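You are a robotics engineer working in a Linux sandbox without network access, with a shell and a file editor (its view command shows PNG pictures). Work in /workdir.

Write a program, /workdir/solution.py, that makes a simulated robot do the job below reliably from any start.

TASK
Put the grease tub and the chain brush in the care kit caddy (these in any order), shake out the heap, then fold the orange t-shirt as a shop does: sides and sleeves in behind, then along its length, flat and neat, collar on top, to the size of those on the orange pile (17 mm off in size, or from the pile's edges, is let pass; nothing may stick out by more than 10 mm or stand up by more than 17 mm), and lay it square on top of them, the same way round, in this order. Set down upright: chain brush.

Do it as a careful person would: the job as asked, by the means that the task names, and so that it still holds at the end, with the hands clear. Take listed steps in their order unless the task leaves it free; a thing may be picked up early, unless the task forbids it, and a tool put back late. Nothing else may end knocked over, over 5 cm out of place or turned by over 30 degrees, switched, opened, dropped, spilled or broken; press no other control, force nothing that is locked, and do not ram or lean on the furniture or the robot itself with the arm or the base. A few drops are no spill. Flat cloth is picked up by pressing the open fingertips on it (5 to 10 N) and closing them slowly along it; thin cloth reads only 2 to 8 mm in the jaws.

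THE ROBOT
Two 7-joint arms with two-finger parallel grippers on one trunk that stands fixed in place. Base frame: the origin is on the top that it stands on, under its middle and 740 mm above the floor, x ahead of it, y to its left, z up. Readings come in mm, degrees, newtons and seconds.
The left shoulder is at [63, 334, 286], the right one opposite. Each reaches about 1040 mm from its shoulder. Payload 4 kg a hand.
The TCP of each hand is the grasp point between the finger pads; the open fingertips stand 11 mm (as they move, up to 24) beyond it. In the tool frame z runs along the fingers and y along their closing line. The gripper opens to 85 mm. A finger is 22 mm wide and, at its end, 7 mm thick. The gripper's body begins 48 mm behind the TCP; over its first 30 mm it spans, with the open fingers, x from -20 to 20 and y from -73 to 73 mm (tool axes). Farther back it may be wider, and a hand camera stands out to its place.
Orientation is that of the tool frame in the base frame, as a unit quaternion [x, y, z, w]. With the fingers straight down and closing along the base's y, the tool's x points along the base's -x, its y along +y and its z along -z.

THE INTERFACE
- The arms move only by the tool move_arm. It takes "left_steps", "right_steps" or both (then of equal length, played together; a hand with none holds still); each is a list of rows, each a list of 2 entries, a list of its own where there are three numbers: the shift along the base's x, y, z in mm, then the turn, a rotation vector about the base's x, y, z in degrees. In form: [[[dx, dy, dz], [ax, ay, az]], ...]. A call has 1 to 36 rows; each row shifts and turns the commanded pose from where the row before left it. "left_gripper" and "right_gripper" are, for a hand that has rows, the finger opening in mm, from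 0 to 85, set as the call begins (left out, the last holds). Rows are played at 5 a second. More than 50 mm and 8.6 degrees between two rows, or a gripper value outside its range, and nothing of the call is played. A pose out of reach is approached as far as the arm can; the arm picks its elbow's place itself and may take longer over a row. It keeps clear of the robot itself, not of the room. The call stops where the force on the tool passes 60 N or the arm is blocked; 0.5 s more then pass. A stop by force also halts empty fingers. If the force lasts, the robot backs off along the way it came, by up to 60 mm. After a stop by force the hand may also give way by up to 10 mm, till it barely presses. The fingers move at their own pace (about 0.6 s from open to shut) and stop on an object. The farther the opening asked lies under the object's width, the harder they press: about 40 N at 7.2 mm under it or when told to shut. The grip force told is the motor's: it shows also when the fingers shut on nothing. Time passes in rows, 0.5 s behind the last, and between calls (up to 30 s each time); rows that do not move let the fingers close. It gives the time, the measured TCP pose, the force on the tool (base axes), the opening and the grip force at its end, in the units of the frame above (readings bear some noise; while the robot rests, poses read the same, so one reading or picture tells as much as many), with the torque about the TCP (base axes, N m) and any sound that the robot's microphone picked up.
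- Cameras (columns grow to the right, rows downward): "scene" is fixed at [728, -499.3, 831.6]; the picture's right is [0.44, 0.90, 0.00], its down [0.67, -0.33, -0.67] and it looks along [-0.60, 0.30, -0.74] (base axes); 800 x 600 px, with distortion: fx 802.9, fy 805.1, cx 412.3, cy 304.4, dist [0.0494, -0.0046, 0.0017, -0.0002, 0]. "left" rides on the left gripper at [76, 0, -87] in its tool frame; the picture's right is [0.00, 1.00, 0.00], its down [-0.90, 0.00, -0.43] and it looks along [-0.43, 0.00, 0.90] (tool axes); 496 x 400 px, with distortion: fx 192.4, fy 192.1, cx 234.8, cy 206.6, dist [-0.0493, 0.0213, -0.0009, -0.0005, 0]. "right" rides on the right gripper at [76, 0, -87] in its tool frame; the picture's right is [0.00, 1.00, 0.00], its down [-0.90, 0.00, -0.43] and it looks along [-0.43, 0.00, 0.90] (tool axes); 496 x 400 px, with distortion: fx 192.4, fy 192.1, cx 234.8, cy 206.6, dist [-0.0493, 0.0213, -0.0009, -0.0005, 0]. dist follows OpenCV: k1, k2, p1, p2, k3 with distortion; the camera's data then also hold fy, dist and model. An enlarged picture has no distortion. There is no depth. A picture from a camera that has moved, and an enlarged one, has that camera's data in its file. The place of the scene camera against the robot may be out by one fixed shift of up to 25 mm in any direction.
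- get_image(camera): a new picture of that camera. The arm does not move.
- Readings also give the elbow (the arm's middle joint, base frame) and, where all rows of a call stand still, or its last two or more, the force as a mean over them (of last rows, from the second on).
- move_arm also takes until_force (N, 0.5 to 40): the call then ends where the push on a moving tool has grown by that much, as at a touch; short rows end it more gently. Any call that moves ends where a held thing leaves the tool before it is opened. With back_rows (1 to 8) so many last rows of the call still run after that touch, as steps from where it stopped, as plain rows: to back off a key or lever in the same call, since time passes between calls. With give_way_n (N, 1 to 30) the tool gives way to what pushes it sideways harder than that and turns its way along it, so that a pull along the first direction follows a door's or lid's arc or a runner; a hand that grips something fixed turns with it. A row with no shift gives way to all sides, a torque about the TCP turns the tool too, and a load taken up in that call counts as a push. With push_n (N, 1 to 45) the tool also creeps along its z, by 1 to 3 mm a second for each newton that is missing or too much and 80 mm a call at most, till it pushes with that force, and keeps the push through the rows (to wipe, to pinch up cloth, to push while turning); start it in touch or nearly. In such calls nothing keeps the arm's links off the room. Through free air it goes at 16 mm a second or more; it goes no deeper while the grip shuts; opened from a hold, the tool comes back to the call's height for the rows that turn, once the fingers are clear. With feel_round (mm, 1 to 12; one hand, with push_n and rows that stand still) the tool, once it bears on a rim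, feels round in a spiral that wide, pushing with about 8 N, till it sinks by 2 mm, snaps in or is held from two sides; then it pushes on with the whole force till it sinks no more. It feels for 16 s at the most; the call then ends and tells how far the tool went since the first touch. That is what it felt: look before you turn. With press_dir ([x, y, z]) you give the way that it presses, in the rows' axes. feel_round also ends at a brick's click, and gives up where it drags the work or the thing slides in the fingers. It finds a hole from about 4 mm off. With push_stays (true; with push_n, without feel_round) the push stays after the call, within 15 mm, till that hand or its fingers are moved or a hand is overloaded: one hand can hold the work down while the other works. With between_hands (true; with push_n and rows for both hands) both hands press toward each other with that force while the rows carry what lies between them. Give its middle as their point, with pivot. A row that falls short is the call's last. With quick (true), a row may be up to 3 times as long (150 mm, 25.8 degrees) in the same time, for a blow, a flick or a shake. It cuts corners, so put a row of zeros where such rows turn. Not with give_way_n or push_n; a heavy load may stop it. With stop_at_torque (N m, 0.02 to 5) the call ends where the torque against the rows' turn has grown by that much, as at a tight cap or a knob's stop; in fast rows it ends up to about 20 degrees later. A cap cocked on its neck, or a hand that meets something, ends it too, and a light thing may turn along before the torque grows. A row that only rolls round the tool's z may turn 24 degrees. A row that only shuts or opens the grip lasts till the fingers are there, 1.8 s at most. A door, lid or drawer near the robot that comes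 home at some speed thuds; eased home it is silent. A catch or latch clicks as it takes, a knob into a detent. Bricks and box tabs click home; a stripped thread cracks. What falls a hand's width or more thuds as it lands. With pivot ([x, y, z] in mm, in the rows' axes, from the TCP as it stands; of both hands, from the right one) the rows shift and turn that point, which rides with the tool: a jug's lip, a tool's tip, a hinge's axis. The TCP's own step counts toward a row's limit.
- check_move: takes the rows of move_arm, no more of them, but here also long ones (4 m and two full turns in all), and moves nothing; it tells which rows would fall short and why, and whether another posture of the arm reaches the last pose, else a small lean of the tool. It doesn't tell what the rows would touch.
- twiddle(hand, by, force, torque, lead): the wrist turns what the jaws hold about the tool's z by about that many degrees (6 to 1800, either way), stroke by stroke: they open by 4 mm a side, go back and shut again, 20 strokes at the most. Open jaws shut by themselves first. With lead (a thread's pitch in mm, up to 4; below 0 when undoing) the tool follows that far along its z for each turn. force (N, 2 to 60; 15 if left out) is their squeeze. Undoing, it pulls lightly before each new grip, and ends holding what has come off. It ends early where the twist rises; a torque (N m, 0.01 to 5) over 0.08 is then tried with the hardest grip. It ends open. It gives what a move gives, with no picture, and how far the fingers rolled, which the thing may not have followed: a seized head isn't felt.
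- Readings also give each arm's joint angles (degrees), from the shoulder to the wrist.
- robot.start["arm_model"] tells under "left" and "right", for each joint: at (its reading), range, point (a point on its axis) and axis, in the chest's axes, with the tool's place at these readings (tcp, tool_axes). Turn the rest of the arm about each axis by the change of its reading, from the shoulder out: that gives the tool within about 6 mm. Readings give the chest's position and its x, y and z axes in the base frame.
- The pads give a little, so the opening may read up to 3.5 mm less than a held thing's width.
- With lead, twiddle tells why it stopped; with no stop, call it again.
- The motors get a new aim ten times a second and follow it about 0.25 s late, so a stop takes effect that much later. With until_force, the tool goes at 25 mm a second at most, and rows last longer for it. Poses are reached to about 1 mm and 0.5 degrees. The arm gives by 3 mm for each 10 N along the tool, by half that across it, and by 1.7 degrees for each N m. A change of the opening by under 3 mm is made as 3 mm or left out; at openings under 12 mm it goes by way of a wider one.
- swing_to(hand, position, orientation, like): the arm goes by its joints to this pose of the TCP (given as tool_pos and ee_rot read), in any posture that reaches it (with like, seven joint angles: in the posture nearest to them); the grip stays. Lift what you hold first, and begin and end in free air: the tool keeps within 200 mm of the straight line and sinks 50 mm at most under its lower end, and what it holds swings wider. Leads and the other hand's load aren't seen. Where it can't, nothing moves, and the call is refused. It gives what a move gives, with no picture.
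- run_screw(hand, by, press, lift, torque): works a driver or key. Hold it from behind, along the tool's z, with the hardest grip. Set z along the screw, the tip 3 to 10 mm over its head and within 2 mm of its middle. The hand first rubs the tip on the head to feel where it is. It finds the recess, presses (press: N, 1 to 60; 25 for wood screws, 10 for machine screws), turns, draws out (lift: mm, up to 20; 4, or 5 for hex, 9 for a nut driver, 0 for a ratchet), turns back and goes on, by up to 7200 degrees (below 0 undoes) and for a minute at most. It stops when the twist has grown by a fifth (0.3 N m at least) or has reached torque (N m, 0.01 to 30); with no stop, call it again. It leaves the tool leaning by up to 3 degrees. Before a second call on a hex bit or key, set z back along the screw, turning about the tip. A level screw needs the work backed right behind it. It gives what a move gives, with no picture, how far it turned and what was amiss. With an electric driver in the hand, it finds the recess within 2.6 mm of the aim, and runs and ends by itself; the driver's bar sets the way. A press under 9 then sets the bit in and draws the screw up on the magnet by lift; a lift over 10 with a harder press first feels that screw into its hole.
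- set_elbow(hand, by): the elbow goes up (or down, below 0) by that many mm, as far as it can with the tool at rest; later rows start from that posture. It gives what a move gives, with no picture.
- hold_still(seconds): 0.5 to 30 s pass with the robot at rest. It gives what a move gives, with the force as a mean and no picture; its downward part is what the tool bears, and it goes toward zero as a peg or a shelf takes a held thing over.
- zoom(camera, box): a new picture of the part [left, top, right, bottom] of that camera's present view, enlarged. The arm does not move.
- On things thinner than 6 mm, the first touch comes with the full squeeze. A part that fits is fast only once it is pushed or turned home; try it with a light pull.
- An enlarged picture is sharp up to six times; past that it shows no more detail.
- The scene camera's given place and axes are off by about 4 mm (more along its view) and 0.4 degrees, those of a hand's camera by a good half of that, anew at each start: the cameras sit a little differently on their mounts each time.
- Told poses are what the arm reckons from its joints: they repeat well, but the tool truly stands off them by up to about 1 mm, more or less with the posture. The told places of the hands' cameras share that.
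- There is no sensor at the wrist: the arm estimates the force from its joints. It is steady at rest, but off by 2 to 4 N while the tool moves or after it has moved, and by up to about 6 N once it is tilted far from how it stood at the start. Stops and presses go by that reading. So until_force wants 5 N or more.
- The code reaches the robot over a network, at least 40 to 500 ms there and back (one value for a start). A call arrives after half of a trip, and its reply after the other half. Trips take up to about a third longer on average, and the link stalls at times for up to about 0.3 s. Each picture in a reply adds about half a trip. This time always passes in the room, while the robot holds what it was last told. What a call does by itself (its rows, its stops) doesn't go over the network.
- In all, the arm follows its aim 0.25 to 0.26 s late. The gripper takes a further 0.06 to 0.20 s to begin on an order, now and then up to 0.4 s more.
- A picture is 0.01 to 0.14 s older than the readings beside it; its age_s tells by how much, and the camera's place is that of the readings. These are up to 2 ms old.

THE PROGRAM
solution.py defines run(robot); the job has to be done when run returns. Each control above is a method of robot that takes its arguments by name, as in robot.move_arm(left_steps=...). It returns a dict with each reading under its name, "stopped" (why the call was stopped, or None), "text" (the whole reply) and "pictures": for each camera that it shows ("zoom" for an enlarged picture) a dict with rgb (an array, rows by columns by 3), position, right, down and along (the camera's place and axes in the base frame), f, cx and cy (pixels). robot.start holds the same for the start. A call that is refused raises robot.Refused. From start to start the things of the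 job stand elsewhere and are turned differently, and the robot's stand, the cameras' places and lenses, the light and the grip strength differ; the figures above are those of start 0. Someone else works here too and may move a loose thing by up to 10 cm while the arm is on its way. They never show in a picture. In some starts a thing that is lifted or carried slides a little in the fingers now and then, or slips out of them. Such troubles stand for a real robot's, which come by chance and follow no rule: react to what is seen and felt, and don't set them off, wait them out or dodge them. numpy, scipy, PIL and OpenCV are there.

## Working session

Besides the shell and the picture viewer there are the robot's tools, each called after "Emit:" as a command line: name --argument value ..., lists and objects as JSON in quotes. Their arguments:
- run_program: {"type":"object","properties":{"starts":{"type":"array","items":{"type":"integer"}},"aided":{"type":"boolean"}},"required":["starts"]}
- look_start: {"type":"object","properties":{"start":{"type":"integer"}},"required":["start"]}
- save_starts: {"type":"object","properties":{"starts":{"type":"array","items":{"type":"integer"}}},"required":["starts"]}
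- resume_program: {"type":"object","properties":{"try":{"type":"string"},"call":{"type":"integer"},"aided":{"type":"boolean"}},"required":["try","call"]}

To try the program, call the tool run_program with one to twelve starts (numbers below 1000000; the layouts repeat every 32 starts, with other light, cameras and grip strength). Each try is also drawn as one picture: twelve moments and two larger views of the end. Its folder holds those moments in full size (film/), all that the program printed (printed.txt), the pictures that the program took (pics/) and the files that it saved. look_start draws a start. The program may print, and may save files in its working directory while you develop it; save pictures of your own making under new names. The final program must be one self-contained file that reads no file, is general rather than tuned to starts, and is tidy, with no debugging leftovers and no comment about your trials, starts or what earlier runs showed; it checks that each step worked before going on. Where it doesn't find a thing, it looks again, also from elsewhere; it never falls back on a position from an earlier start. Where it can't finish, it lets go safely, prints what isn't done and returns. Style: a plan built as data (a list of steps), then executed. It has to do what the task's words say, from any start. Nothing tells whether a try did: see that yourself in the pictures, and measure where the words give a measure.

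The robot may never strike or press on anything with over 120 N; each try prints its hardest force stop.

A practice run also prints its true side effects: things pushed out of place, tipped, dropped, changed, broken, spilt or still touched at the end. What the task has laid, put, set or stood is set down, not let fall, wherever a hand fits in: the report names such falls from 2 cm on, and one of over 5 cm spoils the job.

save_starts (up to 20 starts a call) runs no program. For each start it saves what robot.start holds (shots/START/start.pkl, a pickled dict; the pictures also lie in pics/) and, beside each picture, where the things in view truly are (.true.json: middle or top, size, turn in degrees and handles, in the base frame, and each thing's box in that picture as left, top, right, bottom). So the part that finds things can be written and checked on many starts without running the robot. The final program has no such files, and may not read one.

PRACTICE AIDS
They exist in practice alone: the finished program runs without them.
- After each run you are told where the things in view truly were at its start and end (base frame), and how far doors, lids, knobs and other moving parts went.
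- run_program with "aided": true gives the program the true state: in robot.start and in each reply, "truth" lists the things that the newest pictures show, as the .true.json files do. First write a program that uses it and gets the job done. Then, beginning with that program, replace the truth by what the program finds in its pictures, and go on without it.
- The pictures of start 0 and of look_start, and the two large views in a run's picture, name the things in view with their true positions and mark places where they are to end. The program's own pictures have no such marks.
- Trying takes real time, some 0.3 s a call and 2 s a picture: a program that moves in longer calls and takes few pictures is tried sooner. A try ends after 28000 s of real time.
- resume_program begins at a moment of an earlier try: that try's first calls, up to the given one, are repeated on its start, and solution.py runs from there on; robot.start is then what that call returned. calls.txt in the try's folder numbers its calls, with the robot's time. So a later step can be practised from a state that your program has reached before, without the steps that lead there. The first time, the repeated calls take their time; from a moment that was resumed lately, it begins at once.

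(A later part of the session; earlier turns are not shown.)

```bash
cd /workdir; cat src/f_kit.py
```

```text
# ---------------------------------------------------------------------------------------------
# Finding the care kit
# ---------------------------------------------------------------------------------------------
CADDY_SIZE, CADDY_RIM, TRAY_OFFSET, TRAY_HALF, TRAY_FLOOR = (180.0, 268.0), 22.0, -44.0, 85.0, 4.0
BENCH_EDGE = -250.0


def balanced(plan):
    """The plan's colours as shares of the bench top's grey."""
    rgb = cv2.GaussianBlur(plan.rgb, (0, 0), 0.8).astype(np.float32) + 1
    plain = rgb[plan.seen & (rgb.min(2) > 0.7 * rgb.max(2)) & (rgb[..., 1] < 1.09 * rgb.mean(2))]
    level = plain.sum(1)
    low, high = np.percentile(level, [70, 92])
    return rgb / np.median(plain[(level >= low) & (level <= high)], 0)


def seen_at(plan, image, offset):
    """What each place of a plan finds in an image, so far away from itself."""
    shift = np.column_stack([np.eye(2), -np.asarray(offset) / plan.scale])
    return cv2.warpAffine(image, shift, image.shape[::-1], borderMode=cv2.BORDER_REPLICATE)


def summit(plan, score):
    peak = plan.grid.reshape(-1, 2)[np.argmax(score)]
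    return plan.grid[(score >= 0.9 * score.max()) & (norm(plan.grid - peak) < 8)].mean(0)


def boxes(plan, mask, least):
    """Middle, direction of the long side, width and length of each patch."""
    for part in blobs(mask & plan.seen & (plan.grid[..., 1] > BENCH_EDGE), least):
        centre, (a, b), angle = cv2.minAreaRect(plan.grid[part].astype(np.float32))
        yield Frame(centre, (angle + 90 * (b > a)) % 180), min(a, b), max(a, b), part


def best_box(plan, mask, size, tolerance):
    found = [(np.hypot(width - size[0], length - size[1]), frame)
             for frame, width, length, _ in boxes(plan, mask, 0.4 * size[0] * size[1])]
    misfit, frame = min(found, key=lambda item: item[0], default=(np.inf, None))
    return frame if misfit < tolerance else None


def find_caddy(view, low, high):
    """The caddy: a box of its size that is darker than the bench on all four sides."""
    plan = view.plan(low, high, CADDY_RIM, 2)
    grey = np.log(cv2.GaussianBlur(plan.rgb, (0, 0), 0.7).max(2) + 10.0).astype(np.float32)
    best, found = 0.08, None
    for angle in range(60, 121, 3):
        sides = []
        for turn, reach, length in ((0, *CADDY_SIZE[::-1]), (90, *CADDY_SIZE), (180, *CADDY_SIZE[::-1]), (270, *CADDY_SIZE)):
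            out = toward(angle + turn)
            step = np.clip(seen_at(plan, grey, 6 * out) - seen_at(plan, grey, -4 * out), -0.2, 0.5)
            sides.append(np.mean([seen_at(plan, step, reach / 2 * out + share * length * left_of(out))
                                  for share in np.linspace(-0.45, 0.45, 10)], 0))
        score = (np.min(sides, 0) + np.mean(sides, 0)) / 2 * (np.min(sides, 0) > 0.04)
        if score.max() > best:
            best, found = score.max(), Frame(summit(plan, score), angle)
    log("caddy", round(best, 2)) #DEV
    return found


def find_brush(view, low, high, z=35.0):
    """The brush's wooden back."""
    plan = view.plan(low, high, z)
    colour = balanced(plan)
    r, g, b = cv2.split(colour)
    hue = (g - b) / np.maximum(r - b, 0.01)
    wood = opened((r - b > 0.22 * r) & (r > 0.35) & (hue > 0.3) & (hue < 0.74), 3)
    for part in blobs(wood, 500):
        wood[part] = r[part] > 0.82 * np.percentile(r[part], 70)
    return best_box(plan, opened(wood, 2), (20, 60), 16)


def find_toppled_brush(view, low, high):
    """The brush as it lies on its side; the frame's x runs from its dark bristles to its back."""
    back = find_brush(view, low, high, 12.0)
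    if back is None:
        return None
    plan = view.plan(low, high, 18.0)
    x, y = np.meshgrid(np.arange(14, 25), np.arange(-22, 23))
    left, right = (np.median(plan.sample(plan.rgb.max(2), back.place(side * x, y))) for side in (1, -1))
    turned = Frame(back.origin, back.angle + 180 * (left < right))
    return Frame(turned.place(-11, 0), turned.angle) if min(left, right) < 0.8 * max(left, right) else None


def find_tub(view, low, high, z=38.0):
    """The tub's lid: a round white patch that is brighter than all round it."""
    plan = view.plan(low, high, z)
    colour = balanced(plan)
    white = cv2.GaussianBlur(closed_grey(colour.min(2), 3), (0, 0), 0.8)
    steps = [np.clip(seen_at(plan, white, 17 * toward(angle)) - seen_at(plan, white, 23.5 * toward(angle)), -0.1, 0.25)
             for angle in range(0, 360, 15)]
    roundness = (np.mean(steps, 0) + np.percentile(steps, 25, axis=0)) / 2
    lettered = cv2.blur(np.clip(colour[..., 0] - colour[..., 1:].max(2), 0, 0.15), (21, 21)) > 0.004
    score = roundness * (1 + lettered) * (cv2.erode(white, disc(14)) > 0.8) * plan.seen * (plan.grid[..., 1] > BENCH_EDGE)
    DEV["tub"] = (score.max(), score[norm(plan.grid - summit(plan, score)) > 25].max()) #DEV
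    return Frame(summit(plan, score), 90) if score.max() > 0.15 else None


def find_bottles(view, low, high):
    """Middles and heights of the green and blue bottles and their caps."""
    plan = view.plan(low, high, 20)
    r, g, b = cv2.split(balanced(plan))
    strong = np.maximum(g, b)
    vivid = opened((strong - r > 0.5 * strong) & (strong - r > 0.17) | (strong - r > 0.24), 2)
    for _, width, length, part in boxes(plan, closed(vivid, 3), 80):
        if length < 90:
            tall = width > 25
            seen = view.project([*plan.grid[part].mean(0), plan.z])
            yield view.on_level(seen, 58 if tall else 18)[0], 98 if tall else 20


# ---------------------------------------------------------------------------------------------
# Putting things in the caddy
# ---------------------------------------------------------------------------------------------
KIT_AREA = ((220.0, BENCH_EDGE), (780.0, 200.0))
TUB = {"name": "grease tub", "find": find_tub, "size": (40, 40, 38), "turns": range(0, 360, 15), "levels": (12, 18, 24),
       "spot": (-30, 35)}
BRUSH = {"name": "chain brush", "find": find_brush, "size": (20, 60, 36), "turns": (0, 180), "levels": (12, 18, 24),
         "spot": (25, -30)}
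TOPPLED_BRUSH = {**BRUSH, "find": find_toppled_brush, "size": (36, 60, 20), "levels": (10,)}


def bottle_rods(centre, height):
    if height < 50:
        return [upright_rod(centre, height, 9)]
    return [upright_rod(centre, 0.7 * height, 17), upright_rod(centre, height, 6)]


def caddy_rods(caddy):
    corners = caddy.place(np.array([-1, 1, 1, -1, -1]) * (CADDY_SIZE[0] / 2 - 4), np.array([-1, -1, 1, 1, -1]) * (CADDY_SIZE[1] / 2 - 4))
    return [[*a, CADDY_RIM - 5, *b, CADDY_RIM - 5, 5] for a, b in zip(corners, corners[1:])]


def thing_rods(thing, frame):
    width, length, height = thing["size"]
    ends = frame.place(0, np.array([-1, 1]) * (length - width + 1) / 2)
    return [[*ends[0], z, *ends[1], z, width / 2 + 2] for z in (width / 2, height - width / 3)]


def look_over_kit(job):
    """Finds the caddy, the bottles and the things that belong in the caddy."""
    arms = job.arms
    for centre, height, yaw in (((490, -40), 470, 90), ((540, -60), 430, 60), ((450, -20), 500, 110)):
        arms.travel({"right": [moved(arms.aim["right"][:4], up=max(150 - arms.aim["right"][2], 0)), viewpoint(centre, height, yaw)]})
        arms.untwist("right")
        view = close_view(arms, "right", *KIT_AREA, CADDY_RIM)
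        caddy = find_caddy(view, *KIT_AREA)
        bottles = list(find_bottles(view, *KIT_AREA))
        places = {thing["name"]: thing["find"](view, *KIT_AREA) for thing in (TUB, BRUSH)}
        if caddy and all(places.values()):
            job.caddy, job.bottles, job.places = caddy, bottles, places
            return
    raise Trouble("the caddy, the tub or the brush is not in view")


def kit_rods(job, but=None):
    rods = caddy_rods(job.caddy) + [rod for bottle in job.bottles for rod in bottle_rods(*bottle)]
    return np.array(rods + [rod for thing in (TUB, BRUSH) if thing["name"] != but
                            for rod in thing_rods(thing, job.places[thing["name"]])])


def in_tray(job, frame):
    return np.all(np.abs(job.caddy.own(frame.origin) - [0, TRAY_OFFSET]) < TRAY_HALF - 15)


def backed_off(q, by):
    """The pose drawn back along the fingers."""
    back = np.array(q, float)
    back[..., :3] -= by * tool_axes(q)[..., 2]
    return back


def choose_grasp(arms, thing, frame, opening):
    """The clearest way to take a standing thing by its sides."""
    yaws = [in_range("right", frame.origin, frame.angle + turn) for turn in thing["turns"]]
    poses = np.vstack([with_leans([*frame.origin, z, yaw]) for yaw in yaws for z in thing["levels"]])
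    sideways = np.abs(np.sum(poses[:, 4:] * left_of(toward(poses[:, 3])).T, 1))
    cost = sum(arms.strain("right", backed_off(poses, by), opening, 0, arms.other_arm("right")) for by in (0, 30)) / 2
    cost += 3 * sideways + 0.8 * poses[:, 2] + 0.04 * np.abs(poses[:, 3] - arms.aim["right"][3])
    return poses[np.argmin(cost)]


def approach(arms, grasp, opening):
    """Brings the open right hand to a place straight behind a grasp."""
    above = backed_off(grasp, 170)
    arms.travel({"right": [[*arms.aim["right"][:3], above[3]], moved(above[:4], up=60)]}, grip=opening)
    arms.go({"right": above})
    arms.untwist("right")
    arms.go({"right": backed_off(grasp, 80)})


def hover_over(job, thing):
    """Brings the open hand over a thing, until a last look shows it still in place. Gives the grasp and what was seen."""
    arms, frame, opening = job.arms, job.places[thing["name"]], thing["size"][0] + 20
    for _ in range(4):
        grasp = choose_grasp(arms, thing, frame, opening)
        approach(arms, grasp, opening)
        area = frame.origin - 130, frame.origin + 130
        seen = thing["find"](arms.look("right"), *area)
        log("hover", thing["name"], grasp.round(), seen and (seen.origin - frame.origin).round(1)) #DEV
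        if seen is None:
            raise Trouble("the %s is no longer where it was seen" % thing["name"])
        shift, turn = seen.origin - frame.origin, wrap(2 * (seen.angle - frame.angle)) / 2
        if norm(shift) < 9 and abs(turn) < 10:
            return moved(grasp, shift), seen
        frame = seen
    raise Trouble("the %s does not stay in place" % thing["name"])


def carrying_height(job, thing, start, end):
    """How high a thing has to be lifted to pass over all that stands on its way."""
    way = np.linspace(start, end, 30)
    tops = [rod[5] + rod[6] for rod in kit_rods(job, thing["name"])
            if norm(way[:, None] - np.linspace(rod[:2], rod[3:5], 20)).min() < rod[6] + thing["size"][1] / 2 + 4]
    return max(tops + [CADDY_RIM]) + 12


def carry(job, thing, width, grasp, release):
    """Takes a thing with the right hand at one pose, and sets it down at another."""
    arms, opening = job.arms, job.arms.opening["right"]
    if arms.go({"right": [backed_off(grasp, 45), grasp]}, step=5, until_force=7):
        raise Trouble("the fingers met something on their way to the %s" % thing["name"])
    arms.grip(["right"], width - 7, rows=3)
    if abs(arms.gap("right") - width) > 5:
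        raise Trouble("the %s is not in the jaws" % thing["name"])
    height = carrying_height(job, thing, grasp[:2], release[:2])
    lifted, over = moved(grasp, up=height), moved(release, up=height - TRAY_FLOOR)
    arms.go({"right": [lifted, lifted, over, over]}, step=35)
    arms.go({"right": moved(release, up=-4)}, step=5, until_force=7)
    arms.grip(["right"], opening)
    arms.go({"right": backed_off(arms.aim["right"], 110)})


def stow(job, thing):
    """Stands a thing in the caddy's tray, and looks whether it is there."""
    if in_tray(job, job.places[thing["name"]]):
        return
    job.arms.things = kit_rods(job, thing["name"])
    grasp = hover_over(job, thing)[0]
    spot = job.caddy.place(thing["spot"][0], thing["spot"][1] + TRAY_OFFSET)
    carry(job, thing, thing["size"][0], grasp, moved(grasp, spot - grasp[:2], TRAY_FLOOR))
    look_over_kit(job)
    if not in_tray(job, job.places[thing["name"]]):
        raise Trouble("the %s is not in the caddy" % thing["name"])


def brush_stands(job):
    """Tells from two views how high the brush's back is. Of a toppled brush, the place is noted anew."""
    arms, centre = job.arms, job.places[BRUSH["name"]].origin
    area, level, views = (centre - 90, centre + 90), 22.0 + TRAY_FLOOR * in_tray(job, Frame(centre, 0)), []
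    for offset in (110, -50):
        arms.travel({"right": viewpoint((max(centre[0], 460), centre[1] + offset), 310, 90)})
        views.append(close_view(arms, "right", *area, level))
    seen = [find_brush(view, *area, level) for view in views]
    if not all(seen) or norm(seen[1].origin - seen[0].origin) > 15:
        raise Trouble("the chain brush is no longer where it was seen")
    base, shift = views[1].eye[:2] - views[0].eye[:2], seen[1].origin - seen[0].origin
    low = shift @ base / (base @ base) * (views[0].eye[2] - level) > -2.5
    log("brush below", round(shift @ base / (base @ base) * (views[0].eye[2] - level), 1), shift.round(1), find_toppled_brush(views[1], *area) is not None) #DEV
    toppled = low and find_toppled_brush(views[1], *area)
    if toppled:
        job.places[BRUSH["name"]] = toppled
    return not toppled


def righting_poses(job):
    """The clearest way to right the brush in the tray: how it should lie, where to take it by its ends with the hand
    tilted one way, and where to set it down with the hand tilted the other way."""
    arms, ways = job.arms, []
    for x, y in ((25, -30), (0, -35), (30, 0), (0, 0), (-20, -30), (20, 25)):
        for angle in range(0, 360, 15):
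            lying = Frame(job.caddy.place(x, y + TRAY_OFFSET), angle)
            for turn in (90, -90):
                yaw = in_range("right", lying.origin, angle + turn)
                ways.append((lying, np.array([*lying.place(4, 0), TRAY_FLOOR + 10, yaw, *(-45 * lying.across)]),
                             np.array([*lying.origin, TRAY_FLOOR + 22, yaw, *(45 * lying.across)])))
    takes, releases = (np.array([way[k] for way in ways]) for k in (1, 2))
    stages = [backed_off(poses, by) for poses in (takes, releases, takes * [1, 1, 1, 1, 0, 0]) for by in (0, 50, 150)]
    cost = sum(arms.strain("right", poses, 76, 0, arms.other_arm("right")) for poses in stages)
    log("righting cost", np.sort(cost)[:3].round() - 135, takes[np.argmin(cost)].round()) #DEV
    return ways[np.argmin(cost)]


def right_brush(job):
    """Stands the brush up if it has toppled: lays it the right way round in the tray, and turns it upright there."""
    arms = job.arms
    arms.things = kit_rods(job, BRUSH["name"])
    if brush_stands(job):
        return
    lying, take, release = righting_poses(job)
    grasp, seen = hover_over(job, TOPPLED_BRUSH)
    yaw = in_range("right", lying.origin, lying.angle + 180 * (abs(wrap(seen.angle - grasp[3])) > 90))
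    laid = np.array([*lying.origin, grasp[2] + TRAY_FLOOR, yaw, *Frame((0, 0), yaw).place(*Frame((0, 0), grasp[3]).own(grasp[4:]))])
    carry(job, TOPPLED_BRUSH, 36, grasp, laid)
    approach(arms, take, 76)
    carry(job, TOPPLED_BRUSH, 60, take, release)
    look_over_kit(job)
    if not brush_stands(job):
        raise Trouble("the chain brush still lies on its side")
```

```bash
cd /workdir; cat src/g_spread.py src/h_fold.py
```

```text
# ---------------------------------------------------------------------------------------------
# From the heap to the flat shirt
# ---------------------------------------------------------------------------------------------
CLOTH_AREA = ((-90.0, -130.0), (520.0, WALL))
HEAP_VIEWS = ((240, 200), (130, 230), (340, 150))
LAY_ANGLE, HEM_SPAN = -17.0, 292.0


def check_camera(job):
    """Looks at the heap twice from one place, with the left hand turned half round: what differs is its camera's error."""
    arms = job.arms
    heap = find_cloth(arms, "left", [viewpoint(place, 460, -90) for place in HEAP_VIEWS], CLOTH_AREA, 20)
    centre, seen = np.clip(heap, [120, 150], [290, 250]), []
    for yaw in (-100, 80):
        arms.travel({"left": [*(centre - CAMERA_OUT * toward(yaw)), 420 - CAMERA_UP, yaw]})
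        seen.append(warm_hue(close_look(arms, "left", centre - 140, centre + 140, 10).rgb)[1])
    match = cv2.matchTemplate(seen[0], seen[1][20:-20, 20:-20], cv2.TM_CCOEFF_NORMED)
    _, score, _, peak = cv2.minMaxLoc(match)
    log("camera error", Frame((20, 20), -100).own(peak).round(1) / 2, round(score, 3)) #DEV
    if score > 0.9:
        arms.camera_error["left"] += Frame((20, 20), -100).own(peak) / 2


def make_room(job):
    """Takes the left hand out of the right one's way."""
    job.arms.travel({"left": [[200, 300, 356, -90], [-50, 180, 306, -60]]}, grip=40)
    job.arms.untwist("left")


def free_length(job):
    """How far along the wall the bench is clear of the care kit."""
    return min([centre[0] for centre, height in job.bottles if height > 50] + [job.caddy.origin[0] - CADDY_SIZE[0] / 2 - 20])


def find_heap(job):
    """A close look at the heap, from above."""
    arms = job.arms
    arms.things = kit_rods(job)
    centre = find_cloth(arms, "right", [viewpoint(np.add(place, (90, -60)), 487, 90) for place in HEAP_VIEWS], CLOTH_AREA, 20)
    arms.travel({"right": viewpoint(centre + [-20, 30], 360, 100)})
    plan = close_look(arms, "right", centre - 180, centre + 180)
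    return plan, cloth_mask(plan)


def open_heap(job):
    """Lifts the heap by a sleeve and by a fold, and draws it out so that the other sleeve lies free."""
    arms = job.arms
    plan, mask = find_heap(job)
    centre = plan.grid[mask].mean(0)
    tip, tip_out = cloth_tip(plan, mask, toward(113), 3)
    fold, fold_out = cloth_tip(plan, mask, toward(heading(tip - centre) + 80))
    dev_draw("heap", plan, mask, [tip, fold]) #DEV
    tip, fold = tip - 11 * tip_out, fold - 15 * fold_out
    left_yaw = nearest_yaw("left", fold, heading(fold_out), 0)
    right_yaw = nearest_yaw("right", tip, heading(tip_out), 90)
    arms.travel({"right": [*tip, 100, right_yaw]})
    arms.untwist("right", 6)
    take_edges(arms, {"right": (*tip, right_yaw)}, {"right": 0.4 * tip_out}, 34, 1.3)
    lean_aside(arms, "right", [*fold, 0, left_yaw])
    arms.travel({"left": [*fold, 150, left_yaw]})
    take_edges(arms, {"left": (*fold, left_yaw)}, {"left": -fold_out}, 40)
    arms.travel({"left": [[*(fold + 10 * fold_out), 76, left_yaw], [max(centre[0] - 150, 20), 250, 236, 0], [60, 260, 476, 0], [60, 120, 476, 0]],
                 "right": [[*(tip + [10, -10]), 86, right_yaw], [centre[0] + 110, 290, 236, 45], [390, 260, 476, 0], [390, 120, 476, 0]]})
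    arms.travel({"left": [[60, 150, 416, 0], [60, 380, 176, 0], [70, 385, 21, 0]],
                 "right": [[390, 150, 416, 0], [390, 380, 176, 0], [380, 380, 116, 0]]}, step=40)
    check_hold(arms, HANDS)
    arms.grip(["left"], 40)


def shake_by_sleeves(job):
    """Takes the other sleeve as well, shakes the shirt and lays it down with its hem to the wall."""
    arms = job.arms
    arms.travel({"left": [moved(arms.aim["left"][:4], (-5, -10), 105), viewpoint((140, 150), 330, -60)]})
    plan = close_look(arms, "left", (0, 20), (330, 330))
    mask = cloth_mask(plan)
    tip, out = cloth_tip(plan, mask, (-0.2, -1), 1)
    dev_draw("apex", plan, mask, [tip, tip - 15 * out]) #DEV
    spot = tip - 14 * out
    yaw = nearest_yaw("left", spot, heading(out), 60)
    arms.travel({"left": [*spot, 150, yaw]})
    take_edges(arms, {"left": (*spot, yaw)}, {"left": -out}, 40, 2.0)
    arms.travel({"left": [[*spot, 146, yaw], [-30, 290, 406, 0]], "right": [[400, 350, 226, 0], [440, 290, 406, 0]]})
    shake(arms, toward(90))
    way = [(355, 376), (350, 345), (290, 300), (180, 186)]
    arms.travel({"left": [[-30, v, z, 0] for v, z in way] + [[-10, 195, 15, 0]],
                 "right": [[440, v, z, 0] for v, z in way] + [[min(free_length(job), 410), 205, 15, 0]]}, step=40)
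    check_hold(arms, HANDS)
    arms.grip(HANDS, 40)


def take_hem(arms, plan, mask, outward, rightward):
    """Pinches the corners of the hem, given the way it faces and the way from the left hand to the right one."""
    corners = {hand: cloth_tip(plan, mask, outward + 0.6 * side * rightward, 1)[0] for hand, side in zip(HANDS, (-1, 1))}
    dev_draw("hem", plan, mask, list(corners.values())) #DEV
    log("hem span", norm(corners["right"] - corners["left"])) #DEV
    along = unit(corners["right"] - corners["left"])
    spots = {hand: (*(corners[hand] + side * 12 * along - outward), heading(along) + turn)
             for hand, side, turn in (("left", 1, 0), ("right", -1, 180))}
    arms.travel({hand: [u, v, 130, yaw] for hand, (u, v, yaw) in spots.items()})
    arms.untwist("right")
    take_edges(arms, spots, {hand: -outward for hand in HANDS}, least=1.3)


def by_hem(centre, z, turn=LAY_ANGLE - 90, width=HEM_SPAN):
    """Stops for both hands as they hold the hem."""
    return pair(centre, turn, width, z, (turn, turn + 180))


def shake_by_hem(job):
    """Takes the hem's corners, shakes the shirt out and turns it to hang across the bench."""
    arms = job.arms
    arms.travel({"left": [moved(arms.aim["left"][:4], up=120), viewpoint((200, 320), 380, -90)],
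                 "right": [moved(arms.aim["right"][:4], up=140), [440, 150, 200, 100]]})
    plan = close_look(arms, "left", (-30, 200), (450, WALL))
    take_hem(arms, plan, cloth_mask(plan), toward(90), toward(0))
    middle = min(190, free_length(job) - 215)
    arms.travel(in_turn(by_hem((middle, 340), 150, 0, HEM_SPAN - 7), by_hem((middle, 300), 480, 0)))
    shake(arms, toward(90))
    check_hold(arms, HANDS)
    arms.travel(in_turn(by_hem((200, 230), 480, -20), by_hem((200, 230), 480, -40), by_hem((200, 220), 480, -60),
                        by_hem((215, 210), 480, -80), by_hem((250, 190), 480, -95)))


def lay_face_down(job):
    """Lays the hanging shirt along the bench, collar first, and once more if it is found to lie elsewhere."""
    arms = job.arms
    line = Frame((np.interp(free_length(job), [353, 403, 503], [-42, -15, 60]), 243), LAY_ANGLE)
    way = [by_hem(line.place(x, y), z) for x, y, z in ((0, 300, 360), (15, 140, 225), (10, 30, 80), (0, -12, 6))]
    planned = Frame(line.place(13, 405), LAY_ANGLE + 1.5)
    for last_pass in (False, False, True):
        arms.travel(by_hem(line.place(0, 350), 470))
        arms.travel(in_turn(by_hem(line.place(0, 410), 450), by_hem(line.place(0, 410), 425)), step=15)
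        arms.travel(in_turn(*way), step=45)
        check_hold(arms, HANDS)
        stroke_out(arms, -line.along, 18, {hand: 7 for hand in HANDS})
        arms.go({hand: moved(arms.aim[hand], up=30) for hand in HANDS}, step=10)
        job.shirt = planned
        locate_shirt(job)
        off = norm(job.shirt.place(0, [0, -BODY_LENGTH]) - planned.place(0, [0, -BODY_LENGTH]))
        log("off", off.round()) #DEV
        if DEV.pop("relay", 0): off += 50 #DEV
        if last_pass or np.all(off < [45, 30]):
            return
        take_hem(arms, *job.sight, -job.shirt.along, -job.shirt.across)
        arms.travel(in_turn(*way[-2::-1]), step=35)


def locate_shirt(job):
    plan, mask = survey(job)
    drift = plan.grid[mask].mean(0) - job.shirt.place(0, -208)
    log("drift", drift.round()) #DEV
    job.shirt, misfit = fit_spread(plan, mask, Frame(job.shirt.origin + drift * (norm(drift) > 30), job.shirt.angle))
    log("frame", job.shirt.origin.round(), round(job.shirt.angle, 1), "misfit", np.percentile(np.abs(misfit), [50, 80, 95]).round(1)) #DEV
    if np.percentile(np.abs(misfit), 80) > 25 or mask.sum() < 110000:
        raise Spoilt("the shirt does not lie spread out")
    if np.sum(mask & ~orange(plan.rgb)) > 900:
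        raise Spoilt("the shirt lies face up")


def survey(job, y=-220, height=520, z=6.0):
    """Takes both hands away from the shirt and looks at it from above."""
    arms = job.arms
    arms.travel({"left": [moved(arms.aim["left"][:4], up=100), viewpoint(job.shirt.place(0, y) - [0, 25], height, -90)],
                 "right": [moved(arms.aim["right"][:4], up=130), [450, -40, 260, 20]]})
    for hand in HANDS:
        arms.untwist(hand, 25)
    plan = close_look(arms, "left", np.add(CLOTH_AREA[0], [-60, 0]), CLOTH_AREA[1], z)
    job.sight = plan, cloth_mask(plan)
    return job.sight


# ---------------------------------------------------------------------------------------------
# Folding
# ---------------------------------------------------------------------------------------------
ARCH = np.array([[0.12, 0.45], [0.3, 0.85], [0.5, 1.0], [0.7, 0.8], [0.88, 0.3], [1.0, 0.0]])
FOLDED_WIDTH, FOLDED_LENGTH = 186.0, 236.0


def cloth_points(job):
    """The places that the shirt covers, in its own frame."""
    plan, mask = job.sight or survey(job)
    return job.shirt.own(plan.grid[opened(mask, 3)])


def collar_top(own):
    return np.percentile(own[own[:, 1] > -60, 1], 99.7)


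def side_edges(own, y, band=12):
    """Where the outline lies on either side, the wall's side first."""
    row = own[abs(own[:, 1] - y) < band, 0]
    if not len(row):
        raise Spoilt("the shirt's outline is not where it should be")
    return np.percentile(row, [99.5, 0.5])


def align_frame(job, lowest):
    """Lays the shirt's frame along the middle of the folded strip, with its origin at the collar's top."""
    own, rows = cloth_points(job), np.arange(lowest, -40, 15)
    slope, offset = np.polyfit(rows, [side_edges(own, y).mean() for y in rows], 1)
    job.shirt = Frame(job.shirt.place(offset, 0), job.shirt.angle + np.degrees(np.arctan(slope)))
    job.shirt = Frame(job.shirt.place(0, collar_top(cloth_points(job))), job.shirt.angle)
    return cloth_points(job)


def find_cuff(job, side):
    """Where to pinch a sleeve: its distance from the middle line, and its y."""
    own = cloth_points(job) * [side, 1]
    upper = own[own[:, 1] > -175]
    reach = upper @ [1, 0.15]
    return upper[reach > reach.max() - 3].mean(0) - [7, 4]


def tucked_in(job, side):
    """How far the outline falls short at a shoulder or under an arm."""
    plan, mask = job.sight
    places = job.shirt.place(side * np.array([130, 150, HALF_BODY, HALF_BODY]), np.array([-38, -50, -215, -240]))
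    return max(-plan.sample(depth_map(plan, mask), places).min(), 0)


def stretch_sleeves(job):
    """Draws the sleeves apart until the chest lies flat."""
    arms, shirt, sides = job.arms, job.shirt, {"left": 1, "right": -1}
    cuffs = {hand: find_cuff(job, side) for hand, side in sides.items()}
    slack = {hand: 2 * tucked_in(job, side) for hand, side in sides.items()}
    log("cuffs", np.round(list(cuffs.values())).tolist(), "slack", np.round(list(slack.values()))) #DEV
    spots = {hand: (*shirt.place(sides[hand] * x, y), shirt.angle) for hand, (x, y) in cuffs.items()}
    arms.travel({hand: [u, v, 130, yaw] for hand, (u, v, yaw) in spots.items()})
    take_edges(arms, spots, {hand: -side * shirt.across for hand, side in sides.items()}, least=1.5)
    ends = {hand: [*shirt.place(sides[hand] * min(x + slack[hand] + 4, 222), max(y, -135)), 18, shirt.angle] for hand, (x, y) in cuffs.items()}
    with contextlib.suppress(Slip):
        arms.go(arms.plan({hand: [moved(arms.aim[hand][:4], up=10), end, moved(end, up=-10)] for hand, end in ends.items()}, spacing=20), step=6)
    arms.grip(HANDS, 30)
    locate_shirt(job)


def arch(start, end, height):
    return [moved(start + (end - start) * share, up=height * rise) for share, rise in ARCH]


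def turn_over(arms, ends, steepness, spare, plays):
    """Carries the pinched cloth over in an arch, to a stop for each hand. Shortly before it is laid down, spare tells for
    each hand how much too far out the crease lies; for each play that this exceeds, the cloth is lifted and carried farther."""
    starts, first = {hand: arms.aim[hand][:4].copy() for hand in ends}, 0
    for play in (*plays, None):
        spans = {hand: end[:2] - starts[hand][:2] for hand, end in ends.items()}
        ways = {hand: arch(starts[hand], end, steepness[hand] * norm(spans[hand]) / 2) for hand, end in ends.items()}
        arms.travel({hand: way[first:-1] for hand, way in ways.items()}, step=30)
        check_hold(arms, ends)
        excess = {hand: np.clip(spare(hand), 0, 25) for hand in ends if play is not None}
        if not excess or max(excess.values()) < play:
            break
        arms.travel({hand: way[3:1:-1] for hand, way in ways.items()}, step=30)
        ends, first = {hand: moved(end, 2 * excess[hand] * unit(spans[hand])) for hand, end in ends.items()}, 2
    arms.travel({hand: way[-1] for hand, way in ways.items()}, step=30)


def seen_by(job, hand, y, level):
    """The places of the shirt, in its own frame, that a hand's camera sees round a point of its middle line."""
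    centre = job.shirt.place(0, y)
    plan = job.arms.look(hand).plan(centre - 190, centre + 190, level)
    own = job.shirt.own(plan.grid[opened(orange(plan.rgb) & plan.seen, 2)])
    return own[abs(own[:, 0]) < HALF_BODY]


def loose_parts(job, side):
    """Where to pinch the hem's corner and the sleeve on one side, as far as they still lie outside."""
    own, grips = cloth_points(job) * [side, 1], {}
    low, limit = own[own[:, 1] < -350], 132
    if side > 0 and len(low):
        limit = min(np.percentile(low[:, 0], 2) + FOLDED_WIDTH + 22, limit)
    if np.sum(low[:, 0] > limit) > 100:
        hem = np.percentile(low[abs(low[:, 0] - limit + 7) < 15, 1], 0.7)
        grips["left"] = np.array([side_edges(own, hem + 22)[0] - 6, hem + 18])
    if np.sum((own[:, 0] > 132) & (own[:, 1] > -175)) > 300:
        grips["right"] = find_cuff(job, side)
    return grips


def fold_side(job, side):
    """Folds one side with its sleeve in over the back."""
    arms, shirt, second = job.arms, job.shirt, side > 0
    grips = loose_parts(job, side)
    if not grips:
        return
    own = cloth_points(job) * [side, 1]
    rows = {"left": (own[:, 1].min() + 55, 30), "right": (-110, 50)}
    creases = {"left": (side_edges(own, *rows["left"]).sum() + FOLDED_WIDTH) / 2, "right": FOLDED_WIDTH / 2}
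    if second:
        creases = {hand: side_edges(own, *rows[hand])[1] + FOLDED_WIDTH for hand in HANDS}
    bulge = {"left": 2, "right": 8}
    log("grips", side, np.round(list(grips.values())).tolist(), np.round(list(creases.values())), round(tucked_in(job, side))) #DEV

    def spare(hand):
        edges = side_edges(seen_by(job, hand, rows[hand][0], 10) * [side, 1], *rows[hand])
        log("crease", side, hand, edges.round(), (edges[0] - creases[hand]).round()) #DEV
        return edges[0] - (edges[1] + FOLDED_WIDTH + bulge[hand] if second else creases[hand] + 20)

    spots = {hand: (*shirt.place(side * x, y), shirt.angle) for hand, (x, y) in grips.items()}
    arms.travel({hand: [u, v, 130, yaw] for hand, (u, v, yaw) in spots.items()})
    take_edges(arms, spots, {hand: -side * shirt.across for hand in spots}, least=1.2, depths=(0,))
    allowance = {"left": 15, "right": 17} if second else {"left": 15, "right": 8}
    levels = {"left": 12, "right": 21 if second else 15}
    ends = {hand: np.array([*shirt.place(side * (2 * creases[hand] - x + allowance[hand]), y), levels[hand], shirt.angle])
            for hand, (x, y) in grips.items()}
    try:
        turn_over(arms, ends, {"left": 0.9, "right": 0.75}, spare, (9, 9))
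    except Slip:
        arms.travel({hand: [moved(end, up=20), end] for hand, end in ends.items()}, step=30)
    stroke_out(arms, -side * shirt.across, 22, {hand: levels[hand] for hand in ends})
    survey(job)
    log("crease after", side, [(side_edges(cloth_points(job) * [side, 1], *rows[hand]) - [creases[hand], 0]).round().tolist() for hand in HANDS]) #DEV
    if loose_parts(job, side):
        raise Trouble("a part of that side still lies outside")


def fold_length(job):
    """Folds the hem up to the shoulders."""
    if cloth_points(job)[:, 1].min() > -300:
        return
    own = align_frame(job, -390)
    arms, shirt = job.arms, job.shirt
    widths = [np.ptp(side_edges(own, y)) for y in range(-390, -50, 40)]
    if max(widths) > FOLDED_WIDTH + 45 or min(widths) < FOLDED_WIDTH - 45:
        raise Spoilt("the folded sides do not run straight")
    grips = {hand: (x, own[abs(own[:, 0] - x) < 10, 1].min() + 9) for hand, x in zip(HANDS, side_edges(own, -395, 20) + [-16, 16])}
    hem = np.mean([y for x, y in grips.values()])
    log("grips", np.round(list(grips.values())).tolist(), "widths", np.round(widths)) #DEV

    def spare(hand):
        seen = seen_by(job, hand, -130, 15) * [1 if hand == "left" else -1, 1]
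        fold = np.median([seen[abs(seen[:, 0] - x) < 4, 1].min(initial=-200) for x in range(30, 75, 5)])
        top = np.clip(seen[:, 1].max(initial=0), 0, 20)
        log("fold", hand, fold.round(), "top", seen[:, 1].max().round()) #DEV
        return 0.36 * (top - fold - FOLDED_LENGTH)

    yaws = {"left": shirt.angle + 90, "right": shirt.angle + 270}
    spots = {hand: (*shirt.place(x, y), yaws[hand]) for hand, (x, y) in grips.items()}
    arms.travel({"left": [[60, 330, 250, -20], [*spots["left"][:2], 100, yaws["left"]]],
                 "right": [[250, 80, 250, 130], [*spots["right"][:2], 100, yaws["right"]]]})
    take_edges(arms, spots, {hand: shirt.along for hand in HANDS}, 44, from_outside=True)
    goals = {"left": -99, "right": -109}
    try:
        turn_over(arms, {hand: np.array([*shirt.place(x, goals[hand] + hem - y), 26, yaws[hand]]) for hand, (x, y) in grips.items()},
                  {hand: 0.85 for hand in HANDS}, spare, (0,))
    except Slip:
        arms.travel({hand: arch(arms.aim[hand][:4], np.array([u, v, 12, yaw]), 80) for hand, (u, v, yaw) in spots.items()}, step=30)
        raise
    stroke_out(arms, shirt.along, 30, {hand: 29 for hand in HANDS})
    arms.travel({"left": [moved(arms.aim["left"][:4], up=90), [*shirt.place(100, -200), 250, 0]],
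                 "right": [moved(arms.aim["right"][:4], up=130), [380, 0, 260, 120]]})
```

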